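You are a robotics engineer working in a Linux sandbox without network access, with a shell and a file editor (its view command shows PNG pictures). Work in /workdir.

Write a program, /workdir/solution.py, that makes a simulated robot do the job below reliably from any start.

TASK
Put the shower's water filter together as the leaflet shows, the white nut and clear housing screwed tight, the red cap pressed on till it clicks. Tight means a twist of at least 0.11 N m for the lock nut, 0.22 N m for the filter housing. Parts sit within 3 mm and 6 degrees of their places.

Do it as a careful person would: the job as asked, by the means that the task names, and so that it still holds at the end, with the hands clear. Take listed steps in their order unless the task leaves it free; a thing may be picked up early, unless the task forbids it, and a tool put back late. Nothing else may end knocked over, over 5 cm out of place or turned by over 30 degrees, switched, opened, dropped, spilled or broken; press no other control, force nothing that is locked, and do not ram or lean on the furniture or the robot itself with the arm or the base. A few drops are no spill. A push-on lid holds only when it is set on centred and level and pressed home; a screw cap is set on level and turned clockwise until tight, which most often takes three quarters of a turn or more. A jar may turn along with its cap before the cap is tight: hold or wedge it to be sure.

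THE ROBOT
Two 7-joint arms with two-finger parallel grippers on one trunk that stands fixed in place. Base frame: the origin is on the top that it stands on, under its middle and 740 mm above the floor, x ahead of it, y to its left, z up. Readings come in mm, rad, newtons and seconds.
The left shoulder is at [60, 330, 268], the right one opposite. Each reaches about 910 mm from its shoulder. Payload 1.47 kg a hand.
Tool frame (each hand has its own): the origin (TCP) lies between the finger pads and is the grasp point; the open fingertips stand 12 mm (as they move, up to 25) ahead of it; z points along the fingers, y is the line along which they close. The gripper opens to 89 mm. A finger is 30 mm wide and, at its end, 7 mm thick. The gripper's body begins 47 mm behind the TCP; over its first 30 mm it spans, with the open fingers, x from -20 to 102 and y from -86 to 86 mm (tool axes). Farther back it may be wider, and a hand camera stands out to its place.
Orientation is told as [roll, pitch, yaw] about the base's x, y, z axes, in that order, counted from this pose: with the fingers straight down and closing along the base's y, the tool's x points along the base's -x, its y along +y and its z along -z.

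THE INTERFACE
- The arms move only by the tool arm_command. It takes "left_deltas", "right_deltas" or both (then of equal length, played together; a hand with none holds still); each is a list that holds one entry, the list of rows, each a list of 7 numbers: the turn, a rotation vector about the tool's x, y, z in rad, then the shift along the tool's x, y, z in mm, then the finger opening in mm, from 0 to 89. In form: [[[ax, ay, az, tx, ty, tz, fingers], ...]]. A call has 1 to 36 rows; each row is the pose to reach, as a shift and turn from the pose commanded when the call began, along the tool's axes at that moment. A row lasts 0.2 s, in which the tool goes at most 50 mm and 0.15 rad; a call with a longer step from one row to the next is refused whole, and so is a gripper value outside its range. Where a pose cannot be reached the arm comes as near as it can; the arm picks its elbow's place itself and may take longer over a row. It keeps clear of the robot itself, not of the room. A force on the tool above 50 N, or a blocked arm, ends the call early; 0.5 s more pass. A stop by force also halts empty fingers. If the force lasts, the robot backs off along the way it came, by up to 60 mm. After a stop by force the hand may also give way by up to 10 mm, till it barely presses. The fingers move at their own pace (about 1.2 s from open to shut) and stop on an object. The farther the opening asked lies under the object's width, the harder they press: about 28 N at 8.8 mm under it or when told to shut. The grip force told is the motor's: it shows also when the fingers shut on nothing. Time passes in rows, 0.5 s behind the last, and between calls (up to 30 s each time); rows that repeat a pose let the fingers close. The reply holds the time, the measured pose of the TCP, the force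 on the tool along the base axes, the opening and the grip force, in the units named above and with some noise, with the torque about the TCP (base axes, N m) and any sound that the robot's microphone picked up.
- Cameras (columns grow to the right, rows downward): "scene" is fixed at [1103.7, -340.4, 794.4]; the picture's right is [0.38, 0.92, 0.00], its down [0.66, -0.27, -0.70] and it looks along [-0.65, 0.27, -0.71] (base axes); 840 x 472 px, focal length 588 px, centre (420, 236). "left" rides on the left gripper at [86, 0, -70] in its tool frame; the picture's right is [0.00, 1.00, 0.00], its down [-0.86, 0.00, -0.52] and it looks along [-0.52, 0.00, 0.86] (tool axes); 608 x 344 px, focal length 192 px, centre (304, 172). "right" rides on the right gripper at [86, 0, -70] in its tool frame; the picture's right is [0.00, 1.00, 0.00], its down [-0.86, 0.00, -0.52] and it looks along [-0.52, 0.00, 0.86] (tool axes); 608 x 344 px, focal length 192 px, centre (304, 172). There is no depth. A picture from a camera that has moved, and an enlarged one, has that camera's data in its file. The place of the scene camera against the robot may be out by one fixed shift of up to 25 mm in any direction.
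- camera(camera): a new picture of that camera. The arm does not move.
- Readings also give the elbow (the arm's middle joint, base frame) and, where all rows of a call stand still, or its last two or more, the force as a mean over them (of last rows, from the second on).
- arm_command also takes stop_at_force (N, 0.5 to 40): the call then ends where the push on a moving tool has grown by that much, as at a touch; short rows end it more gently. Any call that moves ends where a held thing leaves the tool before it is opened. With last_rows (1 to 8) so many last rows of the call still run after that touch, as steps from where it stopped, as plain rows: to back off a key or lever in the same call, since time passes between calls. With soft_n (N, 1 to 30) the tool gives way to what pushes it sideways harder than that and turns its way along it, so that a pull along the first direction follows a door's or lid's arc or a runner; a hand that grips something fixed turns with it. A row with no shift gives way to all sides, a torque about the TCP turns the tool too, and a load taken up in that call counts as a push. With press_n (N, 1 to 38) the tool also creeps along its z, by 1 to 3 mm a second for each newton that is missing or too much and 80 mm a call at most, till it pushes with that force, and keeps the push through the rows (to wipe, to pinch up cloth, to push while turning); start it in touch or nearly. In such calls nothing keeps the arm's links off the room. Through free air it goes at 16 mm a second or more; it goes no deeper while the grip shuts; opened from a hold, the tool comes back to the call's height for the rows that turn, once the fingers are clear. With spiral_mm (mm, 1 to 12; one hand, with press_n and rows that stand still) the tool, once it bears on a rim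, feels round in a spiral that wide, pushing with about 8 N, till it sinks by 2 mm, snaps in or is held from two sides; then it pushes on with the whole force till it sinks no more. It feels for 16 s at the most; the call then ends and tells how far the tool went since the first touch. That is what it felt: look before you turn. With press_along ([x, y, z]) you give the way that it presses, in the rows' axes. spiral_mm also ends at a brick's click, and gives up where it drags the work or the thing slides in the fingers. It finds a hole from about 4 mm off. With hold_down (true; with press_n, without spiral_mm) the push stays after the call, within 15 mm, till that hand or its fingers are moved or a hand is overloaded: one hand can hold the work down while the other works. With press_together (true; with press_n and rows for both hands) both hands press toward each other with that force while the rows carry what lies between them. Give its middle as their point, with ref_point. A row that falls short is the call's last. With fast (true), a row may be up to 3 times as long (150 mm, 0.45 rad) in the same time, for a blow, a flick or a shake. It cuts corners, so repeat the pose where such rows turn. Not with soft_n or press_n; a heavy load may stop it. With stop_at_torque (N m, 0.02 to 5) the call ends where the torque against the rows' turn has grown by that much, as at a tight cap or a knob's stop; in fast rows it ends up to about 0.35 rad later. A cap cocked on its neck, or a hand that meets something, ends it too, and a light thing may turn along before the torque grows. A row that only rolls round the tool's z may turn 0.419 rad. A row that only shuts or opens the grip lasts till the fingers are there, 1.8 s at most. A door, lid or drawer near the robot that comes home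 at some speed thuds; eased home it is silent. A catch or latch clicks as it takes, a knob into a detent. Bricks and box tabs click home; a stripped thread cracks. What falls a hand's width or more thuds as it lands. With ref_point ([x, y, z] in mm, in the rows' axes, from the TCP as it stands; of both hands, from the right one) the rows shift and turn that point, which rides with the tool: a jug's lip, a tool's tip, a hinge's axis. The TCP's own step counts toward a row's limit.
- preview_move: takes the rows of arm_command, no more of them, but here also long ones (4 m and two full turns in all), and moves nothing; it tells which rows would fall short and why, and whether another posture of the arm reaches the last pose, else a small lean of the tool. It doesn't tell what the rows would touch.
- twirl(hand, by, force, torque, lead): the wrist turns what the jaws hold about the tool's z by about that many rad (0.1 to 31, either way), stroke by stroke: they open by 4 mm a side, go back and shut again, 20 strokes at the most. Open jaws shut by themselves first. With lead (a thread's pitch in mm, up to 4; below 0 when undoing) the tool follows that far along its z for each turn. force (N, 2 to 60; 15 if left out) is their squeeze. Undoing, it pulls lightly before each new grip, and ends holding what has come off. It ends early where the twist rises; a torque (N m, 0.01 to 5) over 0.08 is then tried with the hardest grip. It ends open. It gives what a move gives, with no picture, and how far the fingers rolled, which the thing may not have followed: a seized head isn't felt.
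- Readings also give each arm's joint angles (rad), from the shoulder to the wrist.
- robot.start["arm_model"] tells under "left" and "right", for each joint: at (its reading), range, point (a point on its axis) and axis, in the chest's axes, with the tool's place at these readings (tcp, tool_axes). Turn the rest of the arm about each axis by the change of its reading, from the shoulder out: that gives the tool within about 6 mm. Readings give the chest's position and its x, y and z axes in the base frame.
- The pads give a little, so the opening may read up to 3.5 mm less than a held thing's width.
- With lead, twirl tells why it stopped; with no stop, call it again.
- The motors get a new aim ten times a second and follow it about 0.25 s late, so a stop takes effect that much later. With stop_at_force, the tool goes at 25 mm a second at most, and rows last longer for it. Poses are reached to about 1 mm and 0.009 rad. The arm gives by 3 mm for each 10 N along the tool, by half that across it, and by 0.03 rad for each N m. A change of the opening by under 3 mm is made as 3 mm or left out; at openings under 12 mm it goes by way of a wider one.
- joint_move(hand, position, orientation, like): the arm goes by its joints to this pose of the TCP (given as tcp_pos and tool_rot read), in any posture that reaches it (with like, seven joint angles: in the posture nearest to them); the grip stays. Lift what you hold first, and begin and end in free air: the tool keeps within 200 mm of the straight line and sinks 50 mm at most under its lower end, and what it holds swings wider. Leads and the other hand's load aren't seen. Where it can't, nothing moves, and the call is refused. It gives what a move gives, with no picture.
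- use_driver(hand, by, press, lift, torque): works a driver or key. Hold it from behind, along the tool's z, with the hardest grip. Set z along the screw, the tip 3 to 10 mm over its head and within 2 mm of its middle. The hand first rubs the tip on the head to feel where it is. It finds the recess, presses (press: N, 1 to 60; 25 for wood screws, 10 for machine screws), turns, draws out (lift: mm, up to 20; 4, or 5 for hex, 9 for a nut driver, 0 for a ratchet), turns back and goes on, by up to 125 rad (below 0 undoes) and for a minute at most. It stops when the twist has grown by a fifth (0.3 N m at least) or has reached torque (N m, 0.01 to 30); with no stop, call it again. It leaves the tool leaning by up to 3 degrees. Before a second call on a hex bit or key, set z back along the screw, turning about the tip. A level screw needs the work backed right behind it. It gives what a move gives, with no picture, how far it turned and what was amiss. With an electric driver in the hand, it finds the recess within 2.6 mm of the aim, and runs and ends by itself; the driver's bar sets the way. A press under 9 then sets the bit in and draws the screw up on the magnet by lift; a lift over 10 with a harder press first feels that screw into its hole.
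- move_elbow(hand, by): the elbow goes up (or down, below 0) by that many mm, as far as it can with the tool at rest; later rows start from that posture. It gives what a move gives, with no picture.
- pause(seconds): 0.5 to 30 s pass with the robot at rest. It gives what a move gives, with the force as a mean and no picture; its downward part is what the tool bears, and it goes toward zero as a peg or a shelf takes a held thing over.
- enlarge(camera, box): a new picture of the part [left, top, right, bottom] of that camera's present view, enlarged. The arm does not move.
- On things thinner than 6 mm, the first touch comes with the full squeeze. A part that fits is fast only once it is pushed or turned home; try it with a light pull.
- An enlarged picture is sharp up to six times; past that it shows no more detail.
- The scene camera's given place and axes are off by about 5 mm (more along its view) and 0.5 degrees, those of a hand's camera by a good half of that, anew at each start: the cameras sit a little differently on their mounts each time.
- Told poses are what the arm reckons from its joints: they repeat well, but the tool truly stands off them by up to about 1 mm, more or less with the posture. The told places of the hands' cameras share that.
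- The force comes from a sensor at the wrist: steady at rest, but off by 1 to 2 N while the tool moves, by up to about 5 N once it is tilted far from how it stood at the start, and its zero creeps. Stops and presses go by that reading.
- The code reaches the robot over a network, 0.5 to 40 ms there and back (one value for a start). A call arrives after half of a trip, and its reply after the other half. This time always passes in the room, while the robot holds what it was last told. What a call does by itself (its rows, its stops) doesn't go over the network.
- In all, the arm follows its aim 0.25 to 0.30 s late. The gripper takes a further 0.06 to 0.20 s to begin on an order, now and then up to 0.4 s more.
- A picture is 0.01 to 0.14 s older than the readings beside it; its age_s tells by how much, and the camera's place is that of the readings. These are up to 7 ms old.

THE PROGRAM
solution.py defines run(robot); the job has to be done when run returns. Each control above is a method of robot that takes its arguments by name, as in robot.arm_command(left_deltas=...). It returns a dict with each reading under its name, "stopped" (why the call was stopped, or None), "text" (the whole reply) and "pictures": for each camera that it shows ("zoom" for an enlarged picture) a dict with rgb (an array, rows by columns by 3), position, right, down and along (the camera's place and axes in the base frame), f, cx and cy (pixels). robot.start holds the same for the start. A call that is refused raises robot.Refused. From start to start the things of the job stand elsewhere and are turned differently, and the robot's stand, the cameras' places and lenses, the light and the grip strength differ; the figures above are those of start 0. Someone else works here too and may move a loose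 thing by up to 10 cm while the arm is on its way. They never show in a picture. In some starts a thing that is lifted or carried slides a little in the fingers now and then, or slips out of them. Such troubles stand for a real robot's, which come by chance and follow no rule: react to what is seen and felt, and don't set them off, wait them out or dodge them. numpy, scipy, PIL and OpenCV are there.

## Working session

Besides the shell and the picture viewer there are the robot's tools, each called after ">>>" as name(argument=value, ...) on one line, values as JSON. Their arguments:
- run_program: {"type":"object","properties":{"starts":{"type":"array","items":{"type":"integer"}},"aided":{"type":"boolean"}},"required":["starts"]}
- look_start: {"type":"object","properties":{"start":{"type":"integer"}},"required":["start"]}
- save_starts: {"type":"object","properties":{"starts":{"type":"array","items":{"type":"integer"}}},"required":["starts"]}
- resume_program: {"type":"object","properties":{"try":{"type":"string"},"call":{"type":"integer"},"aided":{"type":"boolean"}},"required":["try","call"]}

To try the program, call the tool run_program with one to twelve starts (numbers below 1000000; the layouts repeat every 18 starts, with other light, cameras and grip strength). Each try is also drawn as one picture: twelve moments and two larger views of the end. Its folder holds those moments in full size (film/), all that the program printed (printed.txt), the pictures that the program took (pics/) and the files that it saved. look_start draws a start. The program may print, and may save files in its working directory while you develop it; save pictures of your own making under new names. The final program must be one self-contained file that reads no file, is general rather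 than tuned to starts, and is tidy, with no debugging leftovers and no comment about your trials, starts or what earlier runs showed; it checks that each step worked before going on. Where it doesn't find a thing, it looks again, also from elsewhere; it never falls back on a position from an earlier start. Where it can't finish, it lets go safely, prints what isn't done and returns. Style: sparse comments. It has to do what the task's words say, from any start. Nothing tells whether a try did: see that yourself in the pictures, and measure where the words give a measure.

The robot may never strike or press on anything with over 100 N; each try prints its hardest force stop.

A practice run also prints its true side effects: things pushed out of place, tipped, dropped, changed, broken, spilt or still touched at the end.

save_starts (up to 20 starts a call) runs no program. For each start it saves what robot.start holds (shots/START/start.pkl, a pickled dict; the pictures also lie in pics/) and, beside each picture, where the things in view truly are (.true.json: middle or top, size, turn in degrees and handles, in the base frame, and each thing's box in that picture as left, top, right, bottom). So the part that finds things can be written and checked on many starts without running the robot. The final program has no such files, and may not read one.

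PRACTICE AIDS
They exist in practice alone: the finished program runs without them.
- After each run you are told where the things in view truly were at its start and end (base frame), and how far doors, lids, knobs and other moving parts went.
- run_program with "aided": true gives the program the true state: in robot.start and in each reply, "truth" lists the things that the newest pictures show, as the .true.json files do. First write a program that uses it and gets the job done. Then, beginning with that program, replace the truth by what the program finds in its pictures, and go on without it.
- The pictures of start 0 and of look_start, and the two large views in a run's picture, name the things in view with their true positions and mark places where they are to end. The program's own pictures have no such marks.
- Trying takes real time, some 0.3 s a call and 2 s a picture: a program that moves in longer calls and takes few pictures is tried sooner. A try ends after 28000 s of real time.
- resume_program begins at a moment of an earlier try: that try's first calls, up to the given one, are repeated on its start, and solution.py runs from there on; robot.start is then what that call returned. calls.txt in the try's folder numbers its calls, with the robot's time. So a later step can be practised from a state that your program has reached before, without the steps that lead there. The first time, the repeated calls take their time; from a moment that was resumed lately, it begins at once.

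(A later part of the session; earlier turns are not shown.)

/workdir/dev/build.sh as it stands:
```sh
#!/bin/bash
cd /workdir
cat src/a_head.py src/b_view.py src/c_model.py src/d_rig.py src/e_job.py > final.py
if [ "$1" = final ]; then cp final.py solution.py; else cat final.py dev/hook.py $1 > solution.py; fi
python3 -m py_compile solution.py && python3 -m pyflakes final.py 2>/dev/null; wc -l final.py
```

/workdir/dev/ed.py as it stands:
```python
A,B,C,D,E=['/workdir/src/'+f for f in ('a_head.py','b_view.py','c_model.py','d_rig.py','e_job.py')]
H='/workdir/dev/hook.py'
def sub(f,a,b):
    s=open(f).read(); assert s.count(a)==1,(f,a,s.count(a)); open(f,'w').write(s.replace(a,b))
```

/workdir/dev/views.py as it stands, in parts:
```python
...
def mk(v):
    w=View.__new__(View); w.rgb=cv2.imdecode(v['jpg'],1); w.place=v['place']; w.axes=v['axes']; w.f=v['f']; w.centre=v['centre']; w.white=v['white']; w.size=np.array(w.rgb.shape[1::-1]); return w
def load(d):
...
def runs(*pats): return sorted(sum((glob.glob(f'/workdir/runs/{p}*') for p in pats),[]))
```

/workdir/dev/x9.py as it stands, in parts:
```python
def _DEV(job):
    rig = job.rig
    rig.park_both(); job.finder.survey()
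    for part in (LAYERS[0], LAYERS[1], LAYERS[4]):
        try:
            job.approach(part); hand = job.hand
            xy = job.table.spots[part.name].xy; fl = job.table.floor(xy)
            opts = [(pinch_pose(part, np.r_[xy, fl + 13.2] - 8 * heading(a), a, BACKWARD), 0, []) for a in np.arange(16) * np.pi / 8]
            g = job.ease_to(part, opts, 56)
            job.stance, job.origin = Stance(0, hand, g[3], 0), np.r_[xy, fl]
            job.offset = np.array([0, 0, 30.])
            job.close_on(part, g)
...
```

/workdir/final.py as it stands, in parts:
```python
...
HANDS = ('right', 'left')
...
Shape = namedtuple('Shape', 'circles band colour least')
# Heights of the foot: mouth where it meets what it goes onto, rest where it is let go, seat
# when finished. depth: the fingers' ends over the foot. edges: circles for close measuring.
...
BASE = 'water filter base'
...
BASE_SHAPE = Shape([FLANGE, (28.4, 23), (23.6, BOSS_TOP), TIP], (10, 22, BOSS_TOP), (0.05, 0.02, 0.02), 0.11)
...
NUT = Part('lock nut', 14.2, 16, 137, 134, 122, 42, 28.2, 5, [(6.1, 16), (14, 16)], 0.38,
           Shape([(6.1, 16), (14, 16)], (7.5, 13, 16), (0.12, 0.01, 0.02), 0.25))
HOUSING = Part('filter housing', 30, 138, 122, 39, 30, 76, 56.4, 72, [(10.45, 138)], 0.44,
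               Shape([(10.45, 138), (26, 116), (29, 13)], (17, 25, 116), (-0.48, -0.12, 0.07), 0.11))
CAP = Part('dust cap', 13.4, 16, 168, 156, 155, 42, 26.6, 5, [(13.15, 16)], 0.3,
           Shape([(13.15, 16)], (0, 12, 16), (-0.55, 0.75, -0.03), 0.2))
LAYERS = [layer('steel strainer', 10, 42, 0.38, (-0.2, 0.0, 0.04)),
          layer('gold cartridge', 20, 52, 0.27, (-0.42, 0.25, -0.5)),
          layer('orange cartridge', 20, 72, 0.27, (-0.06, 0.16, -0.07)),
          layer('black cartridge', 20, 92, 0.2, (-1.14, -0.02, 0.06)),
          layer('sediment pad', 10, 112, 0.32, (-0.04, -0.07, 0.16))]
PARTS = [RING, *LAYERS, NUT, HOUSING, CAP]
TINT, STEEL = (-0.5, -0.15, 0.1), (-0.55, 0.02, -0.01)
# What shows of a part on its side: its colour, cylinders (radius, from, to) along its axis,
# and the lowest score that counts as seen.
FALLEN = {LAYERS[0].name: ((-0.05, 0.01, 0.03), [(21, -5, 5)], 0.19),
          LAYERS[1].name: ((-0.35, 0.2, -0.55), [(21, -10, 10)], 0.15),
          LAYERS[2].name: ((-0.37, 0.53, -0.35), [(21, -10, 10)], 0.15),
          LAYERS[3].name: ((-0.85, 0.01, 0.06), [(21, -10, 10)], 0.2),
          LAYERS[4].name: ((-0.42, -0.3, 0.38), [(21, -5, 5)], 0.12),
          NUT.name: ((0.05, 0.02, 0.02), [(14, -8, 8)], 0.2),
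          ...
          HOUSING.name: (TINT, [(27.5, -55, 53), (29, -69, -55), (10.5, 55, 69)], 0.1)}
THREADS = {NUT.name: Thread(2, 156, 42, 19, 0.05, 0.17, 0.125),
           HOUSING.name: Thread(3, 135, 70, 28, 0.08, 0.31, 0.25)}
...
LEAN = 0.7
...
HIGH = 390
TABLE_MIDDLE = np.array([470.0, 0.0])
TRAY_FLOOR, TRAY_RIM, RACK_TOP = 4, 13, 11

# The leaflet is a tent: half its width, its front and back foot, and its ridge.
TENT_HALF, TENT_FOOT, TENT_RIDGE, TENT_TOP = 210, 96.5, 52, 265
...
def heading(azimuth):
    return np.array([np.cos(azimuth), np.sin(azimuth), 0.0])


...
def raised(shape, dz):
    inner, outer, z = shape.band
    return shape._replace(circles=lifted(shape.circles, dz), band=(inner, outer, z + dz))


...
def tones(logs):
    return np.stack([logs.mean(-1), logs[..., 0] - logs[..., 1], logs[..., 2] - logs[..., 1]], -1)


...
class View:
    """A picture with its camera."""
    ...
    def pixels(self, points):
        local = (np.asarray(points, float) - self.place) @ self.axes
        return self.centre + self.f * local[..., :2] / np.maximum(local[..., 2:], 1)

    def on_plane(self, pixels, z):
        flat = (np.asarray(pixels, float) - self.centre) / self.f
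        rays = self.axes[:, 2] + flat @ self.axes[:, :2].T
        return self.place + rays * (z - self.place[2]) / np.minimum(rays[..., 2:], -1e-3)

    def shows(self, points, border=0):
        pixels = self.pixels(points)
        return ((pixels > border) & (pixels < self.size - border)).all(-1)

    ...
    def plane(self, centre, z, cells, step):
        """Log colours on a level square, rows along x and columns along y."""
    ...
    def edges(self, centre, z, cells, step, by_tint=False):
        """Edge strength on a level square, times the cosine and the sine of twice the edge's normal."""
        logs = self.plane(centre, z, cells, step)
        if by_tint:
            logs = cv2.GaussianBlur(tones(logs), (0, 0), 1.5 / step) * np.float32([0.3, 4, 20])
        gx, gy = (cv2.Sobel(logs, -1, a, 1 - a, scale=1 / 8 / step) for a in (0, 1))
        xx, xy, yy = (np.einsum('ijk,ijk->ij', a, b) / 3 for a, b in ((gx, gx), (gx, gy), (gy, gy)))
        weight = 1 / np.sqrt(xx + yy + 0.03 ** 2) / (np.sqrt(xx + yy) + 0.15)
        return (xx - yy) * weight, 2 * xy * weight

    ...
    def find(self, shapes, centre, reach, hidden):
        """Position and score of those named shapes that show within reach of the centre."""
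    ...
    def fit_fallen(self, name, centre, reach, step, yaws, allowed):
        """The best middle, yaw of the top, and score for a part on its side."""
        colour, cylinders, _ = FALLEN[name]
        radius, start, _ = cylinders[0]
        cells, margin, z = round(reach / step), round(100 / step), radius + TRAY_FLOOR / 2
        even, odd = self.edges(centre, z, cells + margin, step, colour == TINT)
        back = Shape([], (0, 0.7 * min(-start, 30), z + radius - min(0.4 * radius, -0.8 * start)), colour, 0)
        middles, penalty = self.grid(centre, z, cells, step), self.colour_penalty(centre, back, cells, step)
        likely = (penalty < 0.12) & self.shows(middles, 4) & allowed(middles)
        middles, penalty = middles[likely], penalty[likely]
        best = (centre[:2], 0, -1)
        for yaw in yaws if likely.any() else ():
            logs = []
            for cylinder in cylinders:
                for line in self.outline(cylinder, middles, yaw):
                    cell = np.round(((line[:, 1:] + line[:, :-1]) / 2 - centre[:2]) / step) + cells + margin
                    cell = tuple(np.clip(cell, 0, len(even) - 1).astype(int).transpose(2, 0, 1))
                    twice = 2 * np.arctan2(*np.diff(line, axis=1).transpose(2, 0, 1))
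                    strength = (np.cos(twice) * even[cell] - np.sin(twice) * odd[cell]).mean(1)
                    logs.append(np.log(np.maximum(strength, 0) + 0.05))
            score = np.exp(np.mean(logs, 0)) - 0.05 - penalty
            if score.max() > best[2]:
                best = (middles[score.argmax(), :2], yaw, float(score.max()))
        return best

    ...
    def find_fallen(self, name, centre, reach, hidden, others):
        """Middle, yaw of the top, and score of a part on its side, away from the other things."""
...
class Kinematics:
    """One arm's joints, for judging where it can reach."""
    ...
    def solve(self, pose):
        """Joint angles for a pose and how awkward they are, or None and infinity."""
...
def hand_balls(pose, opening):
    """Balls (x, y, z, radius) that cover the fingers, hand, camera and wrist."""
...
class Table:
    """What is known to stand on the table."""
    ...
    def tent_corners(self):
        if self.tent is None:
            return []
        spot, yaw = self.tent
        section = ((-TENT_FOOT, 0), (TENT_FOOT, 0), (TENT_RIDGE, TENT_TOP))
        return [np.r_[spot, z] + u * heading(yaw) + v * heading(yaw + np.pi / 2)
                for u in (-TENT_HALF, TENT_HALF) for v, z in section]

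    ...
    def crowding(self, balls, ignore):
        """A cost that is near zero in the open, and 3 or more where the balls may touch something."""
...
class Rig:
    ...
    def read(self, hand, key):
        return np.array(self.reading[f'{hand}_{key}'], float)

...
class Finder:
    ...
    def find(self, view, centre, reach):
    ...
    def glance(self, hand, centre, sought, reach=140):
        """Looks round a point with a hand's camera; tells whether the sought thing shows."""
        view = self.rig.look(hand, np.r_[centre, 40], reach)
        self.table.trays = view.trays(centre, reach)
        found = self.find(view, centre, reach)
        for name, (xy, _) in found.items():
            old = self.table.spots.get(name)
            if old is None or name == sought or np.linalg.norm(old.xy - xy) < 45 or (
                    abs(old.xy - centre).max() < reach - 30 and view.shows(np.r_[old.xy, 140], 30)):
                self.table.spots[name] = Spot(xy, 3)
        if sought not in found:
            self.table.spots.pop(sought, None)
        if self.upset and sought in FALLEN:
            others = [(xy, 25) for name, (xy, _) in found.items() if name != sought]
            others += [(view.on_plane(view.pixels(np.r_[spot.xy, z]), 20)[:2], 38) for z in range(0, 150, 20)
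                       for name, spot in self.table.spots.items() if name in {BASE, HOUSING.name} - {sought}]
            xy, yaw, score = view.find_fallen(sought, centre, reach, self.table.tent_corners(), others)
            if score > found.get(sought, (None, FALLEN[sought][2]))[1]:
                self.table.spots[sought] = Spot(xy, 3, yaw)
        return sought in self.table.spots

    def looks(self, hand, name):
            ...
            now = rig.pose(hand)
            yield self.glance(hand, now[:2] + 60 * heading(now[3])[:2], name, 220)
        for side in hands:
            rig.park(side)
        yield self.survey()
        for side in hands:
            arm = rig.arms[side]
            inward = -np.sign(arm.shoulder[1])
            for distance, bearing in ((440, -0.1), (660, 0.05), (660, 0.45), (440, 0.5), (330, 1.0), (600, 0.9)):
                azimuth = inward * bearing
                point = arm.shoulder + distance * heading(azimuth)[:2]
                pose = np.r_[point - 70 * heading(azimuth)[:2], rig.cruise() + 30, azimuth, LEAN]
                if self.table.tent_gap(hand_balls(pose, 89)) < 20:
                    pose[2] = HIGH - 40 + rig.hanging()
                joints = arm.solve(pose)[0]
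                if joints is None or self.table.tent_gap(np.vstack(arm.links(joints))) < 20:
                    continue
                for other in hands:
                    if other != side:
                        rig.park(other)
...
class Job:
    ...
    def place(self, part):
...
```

```bash
cd /workdir; dev/build.sh final; cat > /tmp/t.py <<'E'
import sys,pickle; sys.path.insert(0,'/workdir')
from final import *
st=pickle.load(open('/workdir/shots/7/start.pkl','rb'))
for side in HANDS:
    arm=Kinematics(st,side); inward=-np.sign(arm.shoulder[1])
    T=Table([Kinematics(st,h).shoulder for h in HANDS])
    for distance,bearing in ((330,1.0),(240,0.7),(260,0.9),(440,0.5)):
        point=arm.shoulder+distance*heading(inward*bearing)[:2]
        out=[]
        for turn in (-2.4,-2,-1.5,-1,0,1,1.5,2,2.4,3.14):
            az=inward*(bearing+turn)
            r=[]
            for z in (235,307):
                pose=np.r_[point-70*heading(az)[:2],z,az,LEAN]
                j,c=arm.solve(pose); r.append(round(c,1) if j is not None else None)
            out.append((turn,*r,round(T.crowding(hand_balls(pose,89),None),1)))
        print(side,distance,bearing,point.round(),out)
E
python3 /tmp/t.py
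```

```text
1470 final.py
right 330 1.0 [238. -52.] [(-2.4, np.float64(1.6), np.float64(1.7), np.float64(0.1)), (-2, np.float64(1.3), np.float64(1.3), np.float64(17.0)), (-1.5, np.float64(1.1), np.float64(1.1), np.float64(34.5)), (-1, np.float64(1.2), np.float64(1.0), np.float64(34.5)), (0, None, np.float64(1.5), np.float64(0.1)), (1, np.float64(1.2), np.float64(1.0), np.float64(0.0)), (1.5, np.float64(1.1), np.float64(1.1), np.float64(0.0)), (2, np.float64(1.3), np.float64(1.3), np.float64(0.0)), (2.4, np.float64(1.6), np.float64(1.7), np.float64(0.0)), (3.14, np.float64(4.4), np.float64(4.5), np.float64(0.0))]
right 240 0.7 [ 243. -175.] [(-2.4, np.float64(1.7), np.float64(1.7), np.float64(0.1)), (-2, np.float64(1.3), np.float64(1.4), np.float64(31.0)), (-1.5, np.float64(1.4), np.float64(1.4), np.float64(34.5)), (-1, np.float64(1.6), np.float64(1.3), np.float64(34.5)), (0, None, None, np.float64(5.8)), (1, np.float64(1.6), np.float64(1.3), np.float64(0.0)), (1.5, np.float64(1.4), np.float64(1.4), np.float64(0.0)), (2, np.float64(1.3), np.float64(1.4), np.float64(0.0)), (2.4, np.float64(1.7), np.float64(1.7), np.float64(0.0)), (3.14, None, None, np.float64(0.0))]
right 260 0.9 [ 222. -126.] [(-2.4, np.float64(1.7), np.float64(1.7), np.float64(3.2)), (-2, np.float64(1.3), np.float64(1.4), np.float64(34.5)), (-1.5, np.float64(1.3), np.float64(1.3), np.float64(34.5)), (-1, np.float64(1.5), np.float64(1.2), np.float64(29.6)), (0, None, np.float64(3.2), np.float64(1.4)), (1, np.float64(1.5), np.float64(1.2), np.float64(0.0)), (1.5, np.float64(1.3), np.float64(1.3), np.float64(0.0)), (2, np.float64(1.3), np.float64(1.4), np.float64(0.0)), (2.4, np.float64(1.7), np.float64(1.7), np.float64(0.0)), (3.14, None, None, np.float64(0.0))]
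right 440 0.5 [ 446. -119.] [(-2.4, np.float64(2.0), np.float64(2.3), np.float64(0.0)), (-2, np.float64(1.4), np.float64(1.6), np.float64(0.0)), (-1.5, np.float64(1.0), np.float64(1.1), np.float64(0.0)), (-1, np.float64(0.9), np.float64(0.8), np.float64(0.5)), (0, np.float64(1.0), np.float64(0.5), np.float64(0.0)), (1, np.float64(0.9), np.float64(0.8), np.float64(0.0)), (1.5, np.float64(1.0), np.float64(1.1), np.float64(0.0)), (2, np.float64(1.4), np.float64(1.6), np.float64(0.0)), (2.4, np.float64(2.0), np.float64(2.3), np.float64(0.0)), (3.14, np.float64(5.1), None, np.float64(0.0))]
left 330 1.0 [238.  52.] [(-2.4, np.float64(1.6), np.float64(1.7), np.float64(0.1)), (-2, np.float64(1.3), np.float64(1.3), np.float64(17.0)), (-1.5, np.float64(1.1), np.float64(1.1), np.float64(34.5)), (-1, np.float64(1.2), np.float64(1.0), np.float64(34.5)), (0, None, np.float64(1.5), np.float64(0.1)), (1, np.float64(1.2), np.float64(1.0), np.float64(0.0)), (1.5, np.float64(1.1), np.float64(1.1), np.float64(0.0)), (2, np.float64(1.3), np.float64(1.3), np.float64(0.0)), (2.4, np.float64(1.6), np.float64(1.7), np.float64(0.0)), (3.14, np.float64(4.4), np.float64(4.5), np.float64(0.0))]
left 240 0.7 [244. 175.] [(-2.4, np.float64(1.7), np.float64(1.7), np.float64(0.1)), (-2, np.float64(1.3), np.float64(1.4), np.float64(30.9)), (-1.5, np.float64(1.4), np.float64(1.4), np.float64(34.5)), (-1, np.float64(1.6), np.float64(1.3), np.float64(34.5)), (0, None, None, np.float64(5.8)), (1, np.float64(1.6), np.float64(1.3), np.float64(0.0)), (1.5, np.float64(1.4), np.float64(1.4), np.float64(0.0)), (2, np.float64(1.3), np.float64(1.4), np.float64(0.0)), (2.4, np.float64(1.7), np.float64(1.7), np.float64(0.0)), (3.14, None, None, np.float64(0.0))]
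left 260 0.9 [222. 126.] [(-2.4, np.float64(1.7), np.float64(1.7), np.float64(3.1)), (-2, np.float64(1.3), np.float64(1.4), np.float64(34.5)), (-1.5, np.float64(1.3), np.float64(1.3), np.float64(34.5)), (-1, np.float64(1.5), np.float64(1.2), np.float64(29.7)), (0, None, np.float64(3.2), np.float64(1.4)), (1, np.float64(1.5), np.float64(1.2), np.float64(0.0)), (1.5, np.float64(1.3), np.float64(1.3), np.float64(0.0)), (2, np.float64(1.3), np.float64(1.4), np.float64(0.0)), (2.4, np.float64(1.7), np.float64(1.7), np.float64(0.0)), (3.14, None, None, np.float64(0.0))]
left 440 0.5 [446. 119.] [(-2.4, np.float64(2.0), np.float64(2.3), np.float64(0.0)), (-2, np.float64(1.4), np.float64(1.6), np.float64(0.0)), (-1.5, np.float64(1.0), np.float64(1.1), np.float64(0.0)), (-1, np.float64(0.9), np.float64(0.8), np.float64(0.5)), (0, np.float64(1.0), np.float64(0.5), np.float64(0.0)), (1, np.float64(0.9), np.float64(0.8), np.float64(0.0)), (1.5, np.float64(1.0), np.float64(1.1), np.float64(0.0)), (2, np.float64(1.4), np.float64(1.6), np.float64(0.0)), (2.4, np.float64(2.0), np.float64(2.3), np.float64(0.0)), (3.14, np.float64(5.1), None, np.float64(0.0))]
```

```bash
cd /workdir; cat > /tmp/p.py <<'E'
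from ed import *
sub(A,"[(21, -5, 5)], 0.19)","[(21, -5, 5)], 0.22)")
sub(A,"[(21, -5, 5)], 0.12)","[(21, -5, 5)], 0.11)")
sub(A,"TABLE_MIDDLE = np.array([470.0, 0.0])\n","""TABLE_MIDDLE = np.array([470.0, 0.0])
# Where a searching hand looks: distance and inward bearing from its shoulder, and its own turn from there.
SEARCH = [(440, 0.5, 0), (260, 0.9, 1.5), (660, 0.45, 0), (660, 0.05, 0), (440, -0.1, 0), (600, 0.9, 0)]
""")
sub(E,"""            for distance, bearing in ((440, -0.1), (660, 0.05), (660, 0.45), (440, 0.5), (330, 1.0), (600, 0.9)):
                azimuth = inward * bearing
                point = arm.shoulder + distance * heading(azimuth)[:2]
""","""            for distance, bearing, turn in SEARCH:
                azimuth = inward * (bearing + turn)
                point = arm.shoulder + distance * heading(inward * bearing)[:2]
""")
sub(E,"""            others += [(view.on_plane(""","""            others += [(xy, radius + 25) for xy, radius, _ in self.table.posts]
            others += [(view.on_plane(""")
E
cd dev && PYTHONPATH=. python3 /tmp/p.py && cd .. && dev/build.sh dev/x9.py && awk 'length>120' final.py
```

```text
1473 final.py
```

>>> run_program(starts=[6,7,9,3], aided=true)

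```text
start 6: the program ran to its end; ended at 519 s after 266 calls; force stops 0; side effects: none; picture: runs/052_start6/film.png
truly, at the start (base frame, mm): water filter base middle [485.0, -145.0, 69.0], turned 95.0 degrees; sealing ring middle [651.0, -209.0, 14.0], turned 90.0 degrees; steel strainer middle [326.0, -138.0, 9.0], turned 91.0 degrees; gold cartridge middle [197.0, -210.0, 14.0], turned 81.0 degrees; orange cartridge middle [251.0, -139.0, 14.0], turned 91.0 degrees; black cartridge middle [327.0, -218.0, 14.0], turned 91.0 degrees; sediment pad middle [176.0, -140.0, 9.0], turned 91.0 degrees; lock nut middle [627.0, -127.0, 12.0], turned 90.0 degrees; filter housing middle [763.0, -153.0, 73.0], turned 90.0 degrees; dust cap middle [690.0, -128.0, 12.0], turned 90.0 degrees; filter layer tray middle [251.0, -179.0, 7.0], turned 1.0 degrees; filter leaflet middle [708.0, 145.0, 133.0], turned -6.0 degrees; small red t-shirt middle [296.0, 146.0, 11.0], its own corners (two of the hem, then the upper outer ends) [[269.0, 255.0, 12.0], [343.0, 255.0, 8.0], [362.0, 176.0, 9.0], [231.0, 174.0, 11.0]], the middle of its top edge [291.0, 258.0, 8.0], 27% lying open; filter housing tray middle [701.0, -173.0, 7.0], turned 0.0 degrees
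truly, at the end (base frame, mm): 
steel strainer [316.0, -145.0, 24.0] 90
steel strainer the steel strainer is nowhere to be seen
gold cartridge [187.0, -212.0, 24.0] 90
gold cartridge the gold cartridge lay on its side
gold cartridge the gold cartridge lay on its side
picked
sediment pad [176.0, -140.0, 9.0] 0
sediment pad the sediment pad lay on its side
picked
t 519.1 real 871 cpu 98

start 7: the program ran to its end; ended at 221 s after 111 calls; force stops 0; side effects: none; picture: runs/052_start7/film.png
truly, at the start (base frame, mm): water filter base middle [465.0, -114.0, 69.0], turned -41.0 degrees; sealing ring middle [650.0, -213.0, 14.0], turned 87.0 degrees; steel strainer middle [327.0, -166.0, 9.0], turned 89.0 degrees; gold cartridge middle [239.0, -264.0, 14.0], turned -119.0 degrees; orange cartridge middle [252.0, -165.0, 14.0], turned 89.0 degrees; black cartridge middle [326.0, -246.0, 14.0], turned 89.0 degrees; sediment pad middle [161.0, -183.0, 9.0], turned 123.0 degrees; lock nut middle [629.0, -131.0, 12.0], turned 87.0 degrees; filter housing middle [765.0, -161.0, 73.0], turned 87.0 degrees; dust cap middle [692.0, -133.0, 12.0], turned 87.0 degrees; filter leaflet middle [626.0, 80.0, 133.0], turned 1.0 degrees; small red t-shirt middle [296.0, 146.0, 11.0], its own corners (two of the hem, then the upper outer ends) [[269.0, 255.0, 12.0], [343.0, 255.0, 8.0], [362.0, 176.0, 9.0], [231.0, 174.0, 11.0]], the middle of its top edge [291.0, 258.0, 8.0], 27% lying open; filter layer tray middle [252.0, -205.0, 7.0], turned -1.0 degrees; filter housing tray middle [702.0, -179.0, 7.0], turned -3.0 degrees
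truly, at the end (base frame, mm): 
steel strainer the fingers met something at the steel strainer
gold cartridge the fingers did not close well on the gold cartridge
sediment pad [169.0, -185.0, 24.0] 90
sediment pad the sediment pad lay on its side
picked
t 221.1 real 372 cpu 21

start 9: the program ran to its end; ended at 370 s after 183 calls; force stops 0; side effects: none; picture: runs/052_start9/film.png
truly, at the start (base frame, mm): water filter base middle [489.0, -164.0, 69.0], turned -176.0 degrees; sealing ring middle [652.0, -206.0, 14.0], turned 89.0 degrees; steel strainer middle [330.0, -160.0, 9.0], turned 86.0 degrees; gold cartridge middle [195.0, -236.0, 14.0], turned -7.0 degrees; orange cartridge middle [255.0, -154.0, 14.0], turned 86.0 degrees; black cartridge middle [324.0, -239.0, 14.0], turned 86.0 degrees; sediment pad middle [180.0, -149.0, 9.0], turned 86.0 degrees; lock nut middle [628.0, -125.0, 12.0], turned 89.0 degrees; filter housing middle [765.0, -152.0, 73.0], turned 89.0 degrees; dust cap middle [691.0, -126.0, 12.0], turned 89.0 degrees; filter layer tray middle [252.0, -194.0, 7.0], turned -4.0 degrees; filter leaflet middle [710.0, 125.0, 133.0], turned -5.0 degrees; small red t-shirt middle [296.0, 146.0, 11.0], its own corners (two of the hem, then the upper outer ends) [[269.0, 255.0, 12.0], [343.0, 255.0, 8.0], [362.0, 176.0, 9.0], [231.0, 174.0, 11.0]], the middle of its top edge [291.0, 258.0, 8.0], 27% lying open
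truly, at the end (base frame, mm): water filter base middle [489.0, -164.0, 69.0], turned -176.0 degrees; sealing ring middle [652.0, -206.0, 14.0], turned 89.0 degrees; steel strainer middle [314.0, -153.0, 9.0], turned 98.0 degrees; gold cartridge middle [344.0, -335.0, 10.0], turned -7.0 degrees; orange cartridge middle [252.0, -158.0, 14.0], turned 86.0 degrees; black cartridge middle [322.0, -243.0, 14.0], turned 86.0 degrees; sediment pad middle [190.0, -68.0, 5.0], turned 98.0 degrees; lock nut middle [628.0, -125.0, 12.0], turned 89.0 degrees; filter housing middle [765.0, -152.0, 73.0], turned 89.0 degrees; dust cap middle [691.0, -126.0, 12.0], turned 89.0 degrees; filter layer tray middle [250.0, -198.0, 7.0], turned -4.0 degrees
steel strainer the steel strainer slipped out of the fingers
gold cartridge [186.0, -242.0, 24.0] 90
gold cartridge the gold cartridge lay on its side
gold cartridge the gold cartridge lay on its side
picked
sediment pad [171.0, -159.0, 24.0] 90
sediment pad the sediment pad lay on its side
picked
t 369.9 real 616 cpu 34

start 3: the program ran to its end; ended at 496 s after 240 calls; force stops 0; side effects: none; picture: runs/052_start3/film.png
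truly, at the start (base frame, mm): water filter base middle [460.0, -146.0, 69.0], turned 72.0 degrees; sealing ring middle [660.0, -216.0, 14.0], turned 90.0 degrees; steel strainer middle [325.0, -140.0, 9.0], turned 90.0 degrees; gold cartridge middle [199.0, -300.0, 10.0], turned -11.0 degrees; orange cartridge middle [250.0, -140.0, 14.0], turned 90.0 degrees; black cartridge middle [325.0, -220.0, 14.0], turned 90.0 degrees; sediment pad middle [118.0, -75.0, 5.0], turned 72.0 degrees; lock nut middle [635.0, -135.0, 12.0], turned 90.0 degrees; filter housing middle [772.0, -160.0, 73.0], turned 90.0 degrees; dust cap middle [698.0, -135.0, 12.0], turned 90.0 degrees; small red t-shirt middle [296.0, 146.0, 11.0], its own corners (two of the hem, then the upper outer ends) [[269.0, 255.0, 12.0], [343.0, 255.0, 8.0], [362.0, 176.0, 9.0], [231.0, 174.0, 11.0]], the middle of its top edge [291.0, 258.0, 8.0], 27% lying open; filter leaflet middle [650.0, 124.0, 133.0], turned 12.0 degrees; filter layer tray middle [250.0, -180.0, 7.0], turned 0.0 degrees
truly, at the end (base frame, mm): water filter base middle [460.0, -146.0, 69.0], turned 72.0 degrees; sealing ring middle [660.0, -216.0, 14.0], turned 90.0 degrees; steel strainer middle [323.0, -147.0, 24.0], turned -157.0 degrees; gold cartridge middle [380.0, -296.0, 10.0], turned -7.0 degrees; orange cartridge middle [250.0, -140.0, 14.0], turned 90.0 degrees; black cartridge middle [325.0, -220.0, 14.0], turned 90.0 degrees; sediment pad middle [245.0, 24.0, 5.0], turned 166.0 degrees; lock nut middle [635.0, -135.0, 12.0], turned 90.0 degrees; filter housing middle [772.0, -160.0, 73.0], turned 90.0 degrees; dust cap middle [698.0, -135.0, 12.0], turned 90.0 degrees; small red t-shirt middle [296.0, 146.0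, 11.0], its own corners (two of the hem, then the upper outer ends) [[269.0, 255.0, 12.0], [343.0, 255.0, 8.0], [362.0, 176.0, 9.0], [231.0, 174.0, 11.0]], the middle of its top edge [291.0, 258.0, 8.0], 27% lying open; filter layer tray middle [250.0, -180.0, 7.0], turned 0.0 degrees
steel strainer [323.0, -147.0, 24.0] 90
steel strainer the steel strainer is nowhere to be seen
gold cartridge [201.0, -293.0, 20.0] 90
gold cartridge the gold cartridge lay on its side
gold cartridge the gold cartridge lay on its side
picked
sediment pad [110.0, -80.0, 20.0] 90
sediment pad the sediment pad lay on its side
sediment pad the sediment pad lay on its side
picked
t 496.2 real 908 cpu 94
```

```bash
cd /workdir; for d in runs/052_start6 runs/052_start3; do echo == $d; awk '/pick steel/,/!! pick/' $d/log.txt | grep -E "glance |find_fallen|\. pic |TRUTH" | grep -v "<- " | cut -c1-130 | head -60; done
```

```text
== runs/052_start6
  83.0 #43   glance left [331.02, -150.45] steel strainer 220
  83.0 #44      . pic 13 {camera:left, box:[33,22,574,328]} 
  83.0 #44    find_fallen -> [[457.02, 68.55],1.430,0.185]
  90.9 #47      . pic 14 {camera:scene} 
  90.9 #48      . pic 15 {camera:scene, box:[155,114,472,292]} 
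  90.9 #49      . pic 16 {camera:scene, box:[293,242,703,472]} 
  90.9 #50      . pic 17 {camera:scene, box:[216,186,573,387]} 
 105.4 #52   glance left [730.0, -68.0] steel strainer
 105.4 #53      . pic 18 {camera:left, box:[127,81,475,278]} 
 105.4 #53    find_fallen -> [[801.0, 42.0],1.860,0.085]
 118.6 #58   glance right [446.14, -118.95] steel strainer 220
 118.6 #59      . pic 19 {camera:right, box:[62,34,547,309]} 
 118.6 #59    find_fallen -> [[323.14, -147.95],1.350,0.209]
 126.1 #61   glance right [221.62, -126.24] steel strainer 220
 126.1 #62      . pic 20 {camera:right, box:[61,35,546,309]} 
 126.1 #62    find_fallen -> [[313.62, -144.24],1.560,0.261]
 140.8 #66   glance left [313.62, -144.24] steel strainer
 140.8 #67      . pic 21 {camera:left, box:[130,85,477,281]} 
 140.8 #67    find_fallen -> [[316.62, -144.24],1.520,0.197]
 150.9 #71   glance right [654.3, -42.82] steel strainer 220
 150.9 #72      . pic 22 {camera:right, box:[62,35,546,309]} 
 150.9 #72    find_fallen -> [[431.3, 103.18],2.160,0.150]
 155.9 #74   glance right [719.18, -296.91] steel strainer 220
 155.9 #75      . pic 23 {camera:right, box:[62,35,547,310]} 
 155.9 #75    find_fallen -> [[572.18, -88.91],1.250,0.163]
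 161.1 #77   glance right [497.8, -373.83] steel strainer 220
 161.1 #78      . pic 24 {camera:right, box:[62,35,546,308]} 
 161.1 #78    find_fallen -> [[442.8, -181.83],1.920,0.161]
 166.5 #80   glance right [432.97, 140.1] steel strainer 220
 166.5 #81      . pic 25 {camera:right, box:[63,36,545,309]} 
 166.5 #81    find_fallen -> [[562.97, 82.1],2.530,0.119]
 176.6 #85   glance left [446.14, 119.15] steel strainer 220
 176.6 #86      . pic 26 {camera:left, box:[61,33,546,307]} 
 176.6 #86    find_fallen -> [[365.14, 277.15],2.100,0.131]
 183.4 #88   glance left [221.62, 126.44] steel strainer 220
 183.4 #89      . pic 27 {camera:left, box:[61,33,546,308]} 
 183.4 #89    find_fallen -> [[400.62, 149.44],-0.060,0.116]
 190.4 #91   glance left [654.3, 43.02] steel strainer 220
 190.4 #92      . pic 28 {camera:left, box:[61,34,547,308]} 
 190.4 #92    find_fallen -> [[464.3, -109.98],0.500,0.169]
 195.9 #94   glance left [719.18, 297.11] steel strainer 220
 195.9 #95      . pic 29 {camera:left, box:[126,79,480,280]} 
 195.9 #95    find_fallen -> [[920.18, 395.11],0.330,0.051]
 200.7 #97   glance left [497.8, 374.03] steel strainer 220
 200.7 #98      . pic 30 {camera:left, box:[61,34,546,308]} 
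 200.7 #98    find_fallen -> [[414.8, 149.03],1.760,0.098]
 206.0 #100   glance left [432.97, -139.9] steel strainer 220
 206.0 #101      . pic 31 {camera:left, box:[62,34,547,309]} 
 206.0 #101    find_fallen -> [[531.97, 74.1],1.210,0.136]
 213.9 #104      . pic 32 {camera:scene} 
 213.9 #105      . pic 33 {camera:scene, box:[156,114,472,292]} 
 213.9 #106      . pic 34 {camera:scene, box:[293,242,703,472]} 
 213.9 #107      . pic 35 {camera:scene, box:[216,186,573,387]} 
 227.6 #109   glance left [730.0, -68.0] steel strainer
 227.6 #110      . pic 36 {camera:left, box:[131,83,481,281]} 
 227.6 #110    find_fallen -> [[710.0, 48.0],1.650,0.131]
== runs/052_start3
  82.8 #40   glance right [336.49, -130.82] steel strainer 220
  82.8 #41      . pic 13 {camera:right, box:[34,23,573,328]} 
  82.8 #41    find_fallen -> [[121.49, -143.82],0.040,0.159]
  89.7 #44      . pic 14 {camera:scene} 
  89.7 #45      . pic 15 {camera:scene, box:[135,142,453,320]} 
  89.7 #46      . pic 16 {camera:scene, box:[266,227,702,472]} 
  89.7 #47      . pic 17 {camera:scene, box:[190,199,558,406]} 
 102.0 #49   glance right [446.07, -118.86] steel strainer 220
 102.0 #50      . pic 18 {camera:right, box:[60,35,546,310]} 
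 102.0 #50    find_fallen -> [[329.07, -143.86],1.940,0.176]
 109.6 #52   glance right [221.55, -126.15] steel strainer 220
 109.6 #53      . pic 19 {camera:right, box:[61,34,546,309]} 
 109.6 #53    find_fallen -> [[321.55, -147.15],1.930,0.200]
 116.7 #55   glance right [654.23, -42.73] steel strainer 220
 116.7 #56      . pic 20 {camera:right, box:[60,34,547,310]} 
 116.7 #56    find_fallen -> [[492.23, -6.73],2.210,0.115]
 121.8 #58   glance right [719.11, -296.83] steel strainer 220
 121.8 #59      . pic 21 {camera:right, box:[62,35,547,309]} 
 121.8 #59    find_fallen -> [[642.11, -143.83],0.600,0.203]
 127.2 #61   glance right [497.74, -373.74] steel strainer 220
 127.2 #62      . pic 22 {camera:right, box:[61,35,546,310]} 
 127.2 #62    find_fallen -> [[448.74, -211.74],0.240,0.147]
 133.1 #64   glance right [432.9, 140.18] steel strainer 220
 133.1 #65      . pic 23 {camera:right, box:[127,79,481,280]} 
 133.1 #65    find_fallen -> [[525.9, 0.18],0.150,0.138]
 145.1 #69   glance left [446.2, 119.24] steel strainer 220
 145.1 #70      . pic 24 {camera:left, box:[128,79,482,280]} 
 145.1 #70    find_fallen -> [[247.2, -45.76],3.080,0.094]
 151.9 #72   glance left [221.68, 126.52] steel strainer 220
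 151.9 #73      . pic 25 {camera:left, box:[64,36,548,310]} 
 151.9 #73    find_fallen -> [[400.68, 144.52],-0.080,0.123]
 159.1 #75   glance left [654.36, 43.11] steel strainer 220
 159.1 #76      . pic 26 {camera:left, box:[128,79,482,280]} 
 159.1 #76    find_fallen -> [[509.36, -128.89],0.180,0.081]
 163.9 #78   glance left [719.24, 297.2] steel strainer 220
 163.9 #79      . pic 27 {camera:left, box:[127,80,481,280]} 
 163.9 #79    find_fallen -> [[814.24, 89.2],1.930,0.063]
 168.5 #81   glance left [497.87, 374.11] steel strainer 220
 168.5 #82      . pic 28 {camera:left, box:[62,34,548,309]} 
 168.5 #82    find_fallen -> [[407.87, 172.11],1.900,0.120]
 175.1 #84   glance left [433.03, -139.81] steel strainer 220
 175.1 #85      . pic 29 {camera:left, box:[64,35,545,307]} 
 175.1 #85    find_fallen -> [[409.03, 75.19],1.690,0.158]
 183.2 #89      . pic 30 {camera:scene} 
 183.2 #90      . pic 31 {camera:scene, box:[134,142,452,321]} 
 183.2 #91      . pic 32 {camera:scene, box:[266,227,702,472]} 
 183.2 #92      . pic 33 {camera:scene, box:[190,199,558,406]} 
```

```bash
cd /workdir; cat > /tmp/t.py <<'E'
import sys; sys.path.insert(0,'/workdir/dev')
from views import *
from PIL import Image
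tiles=[]
cases=[('052_start6',(13,19,20,21),(316,-145)),('052_start3',(13,18,19),(323,-147)),('051_start2',None,(498,-135)),('051_start9',None,(321,-166))]
for d,pics,xy in cases:
    V={v['pic']:v for v in pickle.load(open(f'/workdir/runs/{d}/V.pkl','rb'))}
    n=0
    for p,v in V.items():
        if v['camera']=='scene' or p<12 or (pics and p not in pics): continue
        w=mk(v); P=np.r_[xy,24.]
        if not w.shows(P,20) or np.linalg.norm(w.place[:2]-P[:2])>260: continue
        px=w.pixels(P); r=int(42*w.f/np.linalg.norm(w.place-P))
        im=Image.fromarray(w.rgb).crop((px[0]-r,px[1]-r,px[0]+r,px[1]+r)).resize((220,220),Image.BICUBIC)
        col=tones(np.median(w.plane(P,41,2,1.5),(0,1)))
        s=w.fit_fallen('steel strainer',np.array(xy,float),6,1,np.arange(0,np.pi,0.05),lambda p:True)
        print(d,p,col.round(2),np.round(s[0]),round(s[1],2),round(s[2],3))
        tiles.append(np.array(im)); n+=1
        if n>=4: break
while len(tiles)%5: tiles.append(np.zeros_like(tiles[0]))
Image.fromarray(np.vstack([np.hstack(tiles[i:i+5]) for i in range(0,len(tiles),5)])).save('/tmp/m.png')
E
python3 /tmp/t.py
```

```text
052_start6 13 [-0.19  0.03  0.02] [ 316. -146.] 1.55 0.153
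052_start6 19 [0.31 0.01 0.04] [ 322. -146.] 1.5 0.179
052_start6 20 [0.08 0.01 0.02] [ 313. -144.] 1.55 0.241
052_start6 21 [-0.06  0.03  0.02] [ 317. -144.] 1.5 0.194
052_start3 13 [0.17 0.02 0.04] [ 322. -147.] 2.0 0.197
052_start3 18 [0.38 0.   0.06] [ 329. -144.] 1.9 0.168
052_start3 19 [0.1  0.02 0.03] [ 322. -147.] 1.95 0.186
051_start2 12 [-0.3   0.03  0.  ] [ 497. -134.] 3.05 0.142
051_start2 13 [-0.3   0.01  0.  ] [ 497. -134.] 3.05 0.113
051_start2 18 [-0.17  0.02  0.03] [ 496. -141.] 3.0 0.227
051_start2 20 [-0.36  0.03 -0.02] [ 495. -134.] 0.1 0.201
051_start9 12 [-0.32  0.05 -0.01] [ 320. -167.] 1.55 0.164
051_start9 13 [-0.38  0.04 -0.02] [ 319. -168.] 1.45 0.127
051_start9 21 [-0.01  0.02  0.01] [ 322. -167.] 1.6 0.165
051_start9 22 [-0.46  0.06  0.01] [ 321. -167.] 1.65 0.318
```

View /tmp/m.png

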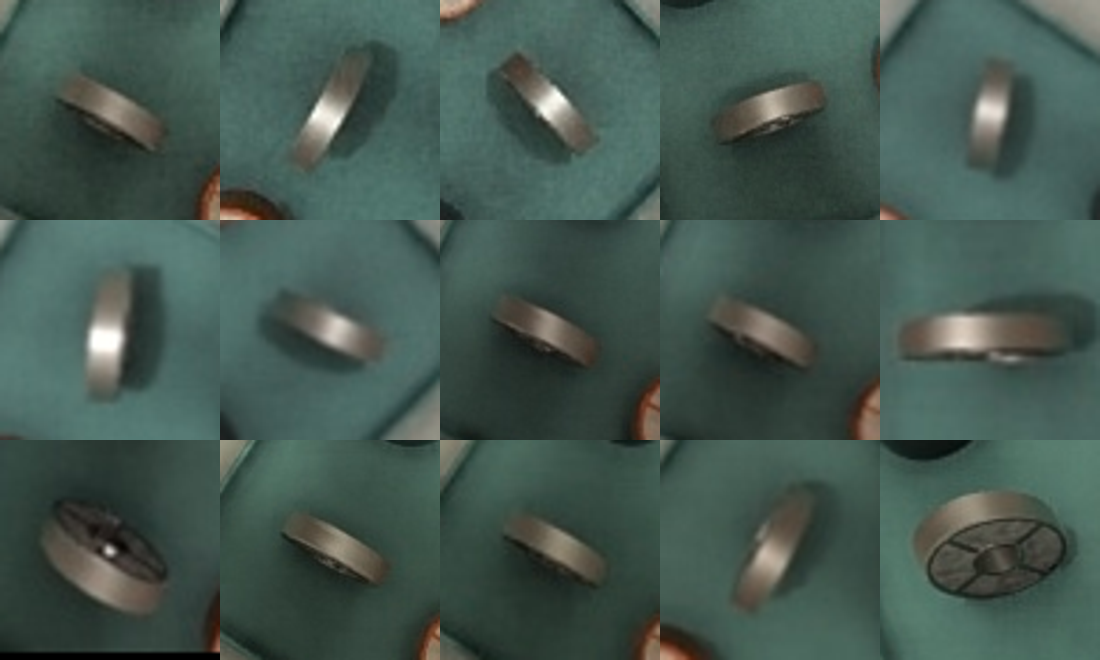

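```bash
cd /workdir; nproc; cat > /tmp/t.py <<'E'
import sys; sys.path.insert(0,'/workdir/dev')
from views import *
import final
from multiprocessing import Pool
cv2.setNumThreads(1)
cases=[('052_start6',(316,-145)),('052_start3',(323,-147)),('051_start2',(498,-135)),('051_start9',(321,-166)),('051_start7',(326,-175)),('050_start6',(332,-145)),('050_start8',(319,-133)),('050_start2',(498,-134))]
jobs=[]
for d,xy in cases:
    V={v['pic']:v for v in pickle.load(open(f'/workdir/runs/{d}/V.pkl','rb'))}
    on=False; cur=None; tent=None; base=None; hous=None
    for l in open(f'/workdir/runs/{d}/log.txt'):
        m=re.search(r'leaflet -> \[\[(.*?), (.*?)\],(.*?),',l)
        if m and tent is None: tent=(np.array([float(m[1]),float(m[2])]),float(m[3]))
        m=re.search(r'truth water filter base \[(.*?),(.*?),',l)
        if m: base=np.array([float(m[1]),float(m[2])])
        if re.search(r'#\d+ pick steel',l): on=True
        if on and ('!! pick' in l or ' ease_to' in l): break
        m=re.search(r'glance \w+ \[(.*?), (.*?)\] steel strainer( 220)?',l)
        if on and m: cur=(np.array([float(m[1]),float(m[2])]),220 if m[3] else 140)
        m=re.search(r'\. pic (\d+) \{camera:(left|right)',l)
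        if on and m and cur: jobs.append((d,np.array(xy,float),V[int(m[1])],cur,tent,base)); cur=None
def edges(self, centre, z, cells, step, by_tint=False):
    logs = self.plane(centre, z, cells, step)
    if W is not None:
        logs = tones(logs)
        if W[3]: logs = cv2.GaussianBlur(logs,(0,0),W[3]/step)
        logs = logs*np.float32(W[:3])
    gx, gy = (cv2.Sobel(logs, -1, a, 1 - a, scale=1 / 8 / step) for a in (0, 1))
    xx, xy, yy = (np.einsum('ijk,ijk->ij', a, b) / 3 for a, b in ((gx, gx), (gx, gy), (gy, gy)))
    weight = 1 / np.sqrt(xx + yy + 0.03 ** 2) / (np.sqrt(xx + yy) + 0.15)
    return (xx - yy) * weight, 2 * xy * weight
View.edges=edges
Ws=[None,(1.7,4,2,0),(1.7,8,3,0),(1,6,3,0.7)]
def work(j):
    global W
    d,xy,v,(c,reach),tent,base=j; w=mk(v); T=Table([np.array([60,330.]),np.array([60,-330.])]); T.tent=tent
    W=None
    shapes={p.name:raised(p.shape,3) for p in PARTS if p is not LAYERS[0]}; shapes[BASE]=BASE_SHAPE
    found=w.find(shapes,c,reach,T.tent_corners())
    others=[(p,25) for p,_ in found.values()]+[(p,r+25) for p,r,_ in T.posts]
    others+=[(w.on_plane(w.pixels(np.r_[b,z]),20)[:2],38) for z in range(0,150,20) for b in (base,np.array([765,-155.]))]
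    out=[]
    for W in Ws:
        f=w.find_fallen('steel strainer',c,reach,T.tent_corners(),others+[(xy,30)])
        t=w.fit_fallen('steel strainer',xy,8,1,np.arange(0,np.pi,0.06),lambda p:True)[2] if abs(xy-c).max()<reach and w.shows(np.r_[xy,24],10) else np.nan
        out.append((t,f[2],f[0]))
    return d,v['pic'],out
with Pool(4) as P: R=P.map(work,jobs)
for k,W in enumerate(Ws):
    t=np.array([r[2][k][0] for r in R]); f=np.array([r[2][k][1] for r in R]); t=t[~np.isnan(t)]
    print(W,'true',len(t),np.percentile(t,[10,25,50,75]).round(2),'false',len(f),np.percentile(f,[50,75,90,97,100]).round(2))
    print('   ',[(r[0][:3]+r[0][9:],r[2][k][2].round().tolist(),round(r[2][k][1],2)) for r in sorted(R,key=lambda r:-r[2][k][1])[:6]])
E
time python3 /tmp/t.py
```

```text
2
None true 32 [0.12 0.14 0.18 0.21] false 91 [0.13 0.16 0.18 0.23 0.25]
    [('0517', [623.0, -137.0], 0.25), ('0508', [643.0, -144.0], 0.25), ('0502', [409.0, 168.0], 0.23), ('0519', [221.0, 9.0], 0.23), ('0523', [643.0, -144.0], 0.2), ('0502', [379.0, 19.0], 0.2)]
(1.7, 4, 2, 0) true 32 [0.27 0.29 0.31 0.36] false 91 [0.14 0.17 0.2  0.24 0.26]
    [('0517', [623.0, -137.0], 0.26), ('0502', [409.0, 168.0], 0.25), ('0508', [643.0, -144.0], 0.24), ('0523', [642.0, -143.0], 0.24), ('0502', [459.0, 190.0], 0.23), ('0512', [468.0, 177.0], 0.23)]
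(1.7, 8, 3, 0) true 32 [0.37 0.41 0.44 0.46] false 91 [0.16 0.19 0.26 0.29 0.36]
    [('0502', [465.0, 180.0], 0.36), ('0502', [459.0, 190.0], 0.32), ('0523', [626.0, -148.0], 0.3), ('0523', [641.0, -143.0], 0.29), ('0502', [530.0, 302.0], 0.29), ('0512', [467.0, 176.0], 0.29)]
(1, 6, 3, 0.7) true 32 [0.32 0.34 0.37 0.4 ] false 91 [0.13 0.16 0.21 0.24 0.26]
    [('0502', [459.0, 190.0], 0.26), ('0502', [468.0, 177.0], 0.26), ('0523', [626.0, -148.0], 0.24), ('0506', [636.0, -137.0], 0.24), ('0512', [467.0, 176.0], 0.23), ('0523', [641.0, -143.0], 0.23)]
real	7m8.418s
user	12m46.301s
sys	1m6.501s
```

```bash
cd /workdir; cat > /tmp/p.py <<'E'
from ed import *
s=open(A).read()
i=s.index("# What shows of a part on its side"); j=s.index("THREADS = ")
s=s[:i]+"""FALLEN = {LAYERS[0].name: Lying((-0.05, 0.01, 0.03), [(21, -5, 5)], 0.28, (0.7, 1.2, 6, 3)),
          LAYERS[1].name: Lying((-0.35, 0.2, -0.55), [(21, -10, 10)], 0.15),
          LAYERS[2].name: Lying((-0.37, 0.53, -0.35), [(21, -10, 10)], 0.15),
          LAYERS[3].name: Lying((-0.85, 0.01, 0.06), [(21, -10, 10)], 0.2),
          LAYERS[4].name: Lying((-0.42, -0.3, 0.38), [(21, -5, 5)], 0.11),
          NUT.name: Lying((0.05, 0.02, 0.02), [(14, -8, 8)], 0.2),
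          CAP.name: Lying((-0.75, 0.77, -0.03), [(13.2, -8, 8)], 0.2),
          HOUSING.name: Lying(TINT, [(27.5, -55, 53), (29, -69, -55), (10.5, 55, 69)], 0.1, (1.5, 0.3, 4, 20))}
"""+s[j:]
open(A,'w').write(s)
sub(A,"# Heights of the foot:","""# A part on its side. cylinders: (radius, from, to) along its axis. tint: a blur and a weight
# for each tone, where its edges show in colour more than in lightness.
Lying = namedtuple('Lying', 'colour cylinders least tint', defaults=[None])
# Heights of the foot:""")
sub(B,"def edges(self, centre, z, cells, step, by_tint=False):","def edges(self, centre, z, cells, step, tint=None):")
sub(B,"""        if by_tint:
            logs = cv2.GaussianBlur(tones(logs), (0, 0), 1.5 / step) * np.float32([0.3, 4, 20])
""","""        if tint:
            logs = cv2.GaussianBlur(tones(logs), (0, 0), tint[0] / step) * np.float32(tint[1:])
""")
sub(B,"colour, cylinders, _ = FALLEN[name]","colour, cylinders, _, tint = FALLEN[name]")
sub(B,"step, colour == TINT)","step, tint)")
sub(E,"FALLEN[sought][2]","FALLEN[sought].least")
E
cd dev && PYTHONPATH=. python3 /tmp/p.py && cd .. && dev/build.sh final && awk 'length>120' final.py; grep -n "by_tint\|\.edges(" dev/*.py | head
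cat > /tmp/t.py <<'E'
import sys; sys.path.insert(0,'/workdir/dev')
from views import *
from multiprocessing import Pool
cv2.setNumThreads(1)
jobs=[]
for d in runs('047','049'):
    V={v['pic']:v for v in pickle.load(open(d+'/V.pkl','rb'))}; cur=None
    for l in open(d+'/log.txt'):
        m=re.search(r'glance \w+ \[(.*?), (.*?)\] (steel strainer|sediment pad|lock nut)( 220)?',l)
        if m: cur=(np.array([float(m[1]),float(m[2])]),220 if m[4] else 140,m[3])
        m=re.search(r'\. pic (\d+) \{camera:(left|right)',l)
        if m and cur: jobs.append((d,V[int(m[1])],cur)); cur=None
def work(j):
    d,v,(c,reach,name)=j; w=mk(v); p=[p for p in PARTS if p.name==name][0]
    found=w.find({name:raised(p.shape,3)},c,min(reach,60),[])
    if name not in found: return None
    xy,flat=found[name]
    f=w.find_fallen(name,xy,40,[],[])
    return name,d[-12:],round(flat,2),round(f[2],2)
with Pool(2) as P: R=[r for r in P.map(work,jobs) if r]
for n in ('steel strainer','sediment pad','lock nut'):
    print(n,sorted([(r[2],r[3]) for r in R if r[0]==n],key=lambda r:r[0]-r[1]))
E
time python3 /tmp/t.py
```

```text
1474 final.py
dev/t21.py:8:    even,odd=w.edges(xy,30,100,1,True); S=[]
steel strainer [(0.57, 0.28), (0.55, 0.26), (0.52, 0.21), (0.62, 0.3), (0.55, 0.23), (0.58, 0.25), (0.58, 0.25), (0.54, 0.21), (0.58, 0.24), (0.54, 0.2), (0.62, 0.27), (0.64, 0.28), (0.63, 0.27), (0.6, 0.24), (0.66, 0.3), (0.64, 0.27), (0.64, 0.27), (0.64, 0.25), (0.6, 0.2), (0.66, 0.26), (0.67, 0.27), (0.62, 0.22), (0.66, 0.25), (0.66, 0.24), (0.68, 0.24), (0.63, 0.17), (0.65, 0.19), (0.7, 0.19)]
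sediment pad [(0.41, 0.14), (0.44, 0.15), (0.36, 0.05), (0.5, 0.18), (0.37, 0.05), (0.36, 0.01), (0.43, 0.08), (0.4, 0.05), (0.39, 0.03), (0.42, 0.05), (0.49, 0.12), (0.43, 0.05), (0.42, 0.04), (0.43, 0.03), (0.46, 0.03), (0.51, 0.07), (0.6, 0.14), (0.61, 0.15), (0.56, 0.1), (0.6, 0.13), (0.55, 0.08), (0.61, 0.13), (0.58, 0.1), (0.59, 0.11), (0.62, 0.12), (0.59, 0.09), (0.62, 0.11), (0.64, 0.13), (0.6, 0.08), (0.59, 0.07), (0.62, 0.07)]
lock nut [(0.64, 0.19), (0.64, 0.18), (0.66, 0.2), (0.66, 0.19), (0.68, 0.21), (0.67, 0.19), (0.68, 0.2), (0.69, 0.2), (0.66, 0.17), (0.67, 0.18), (0.68, 0.19), (0.69, 0.19), (0.69, 0.19), (0.68, 0.18), (0.69, 0.18), (0.68, 0.17), (0.69, 0.17), (0.67, 0.15), (0.7, 0.18), (0.7, 0.17), (0.72, 0.19), (0.7, 0.15), (0.69, 0.13)]
real	0m4.361s
user	0m6.437s
sys	0m1.074s
```

```bash
cd /workdir; cat > /tmp/p.py <<'E'
from ed import *
sub(E,"if score > found.get(sought, (None, FALLEN[sought].least))[1]:","if score > max(found.get(sought, (None, 0))[1], FALLEN[sought].least):")
E
cd dev && PYTHONPATH=. python3 /tmp/p.py && cd .. && sed 's/for part in (LAYERS\[0\], LAYERS\[1\], LAYERS\[4\])/for part in (LAYERS[0],)/' dev/x9.py > dev/x10.py && dev/build.sh dev/x10.py
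```

```text
1474 final.py
```

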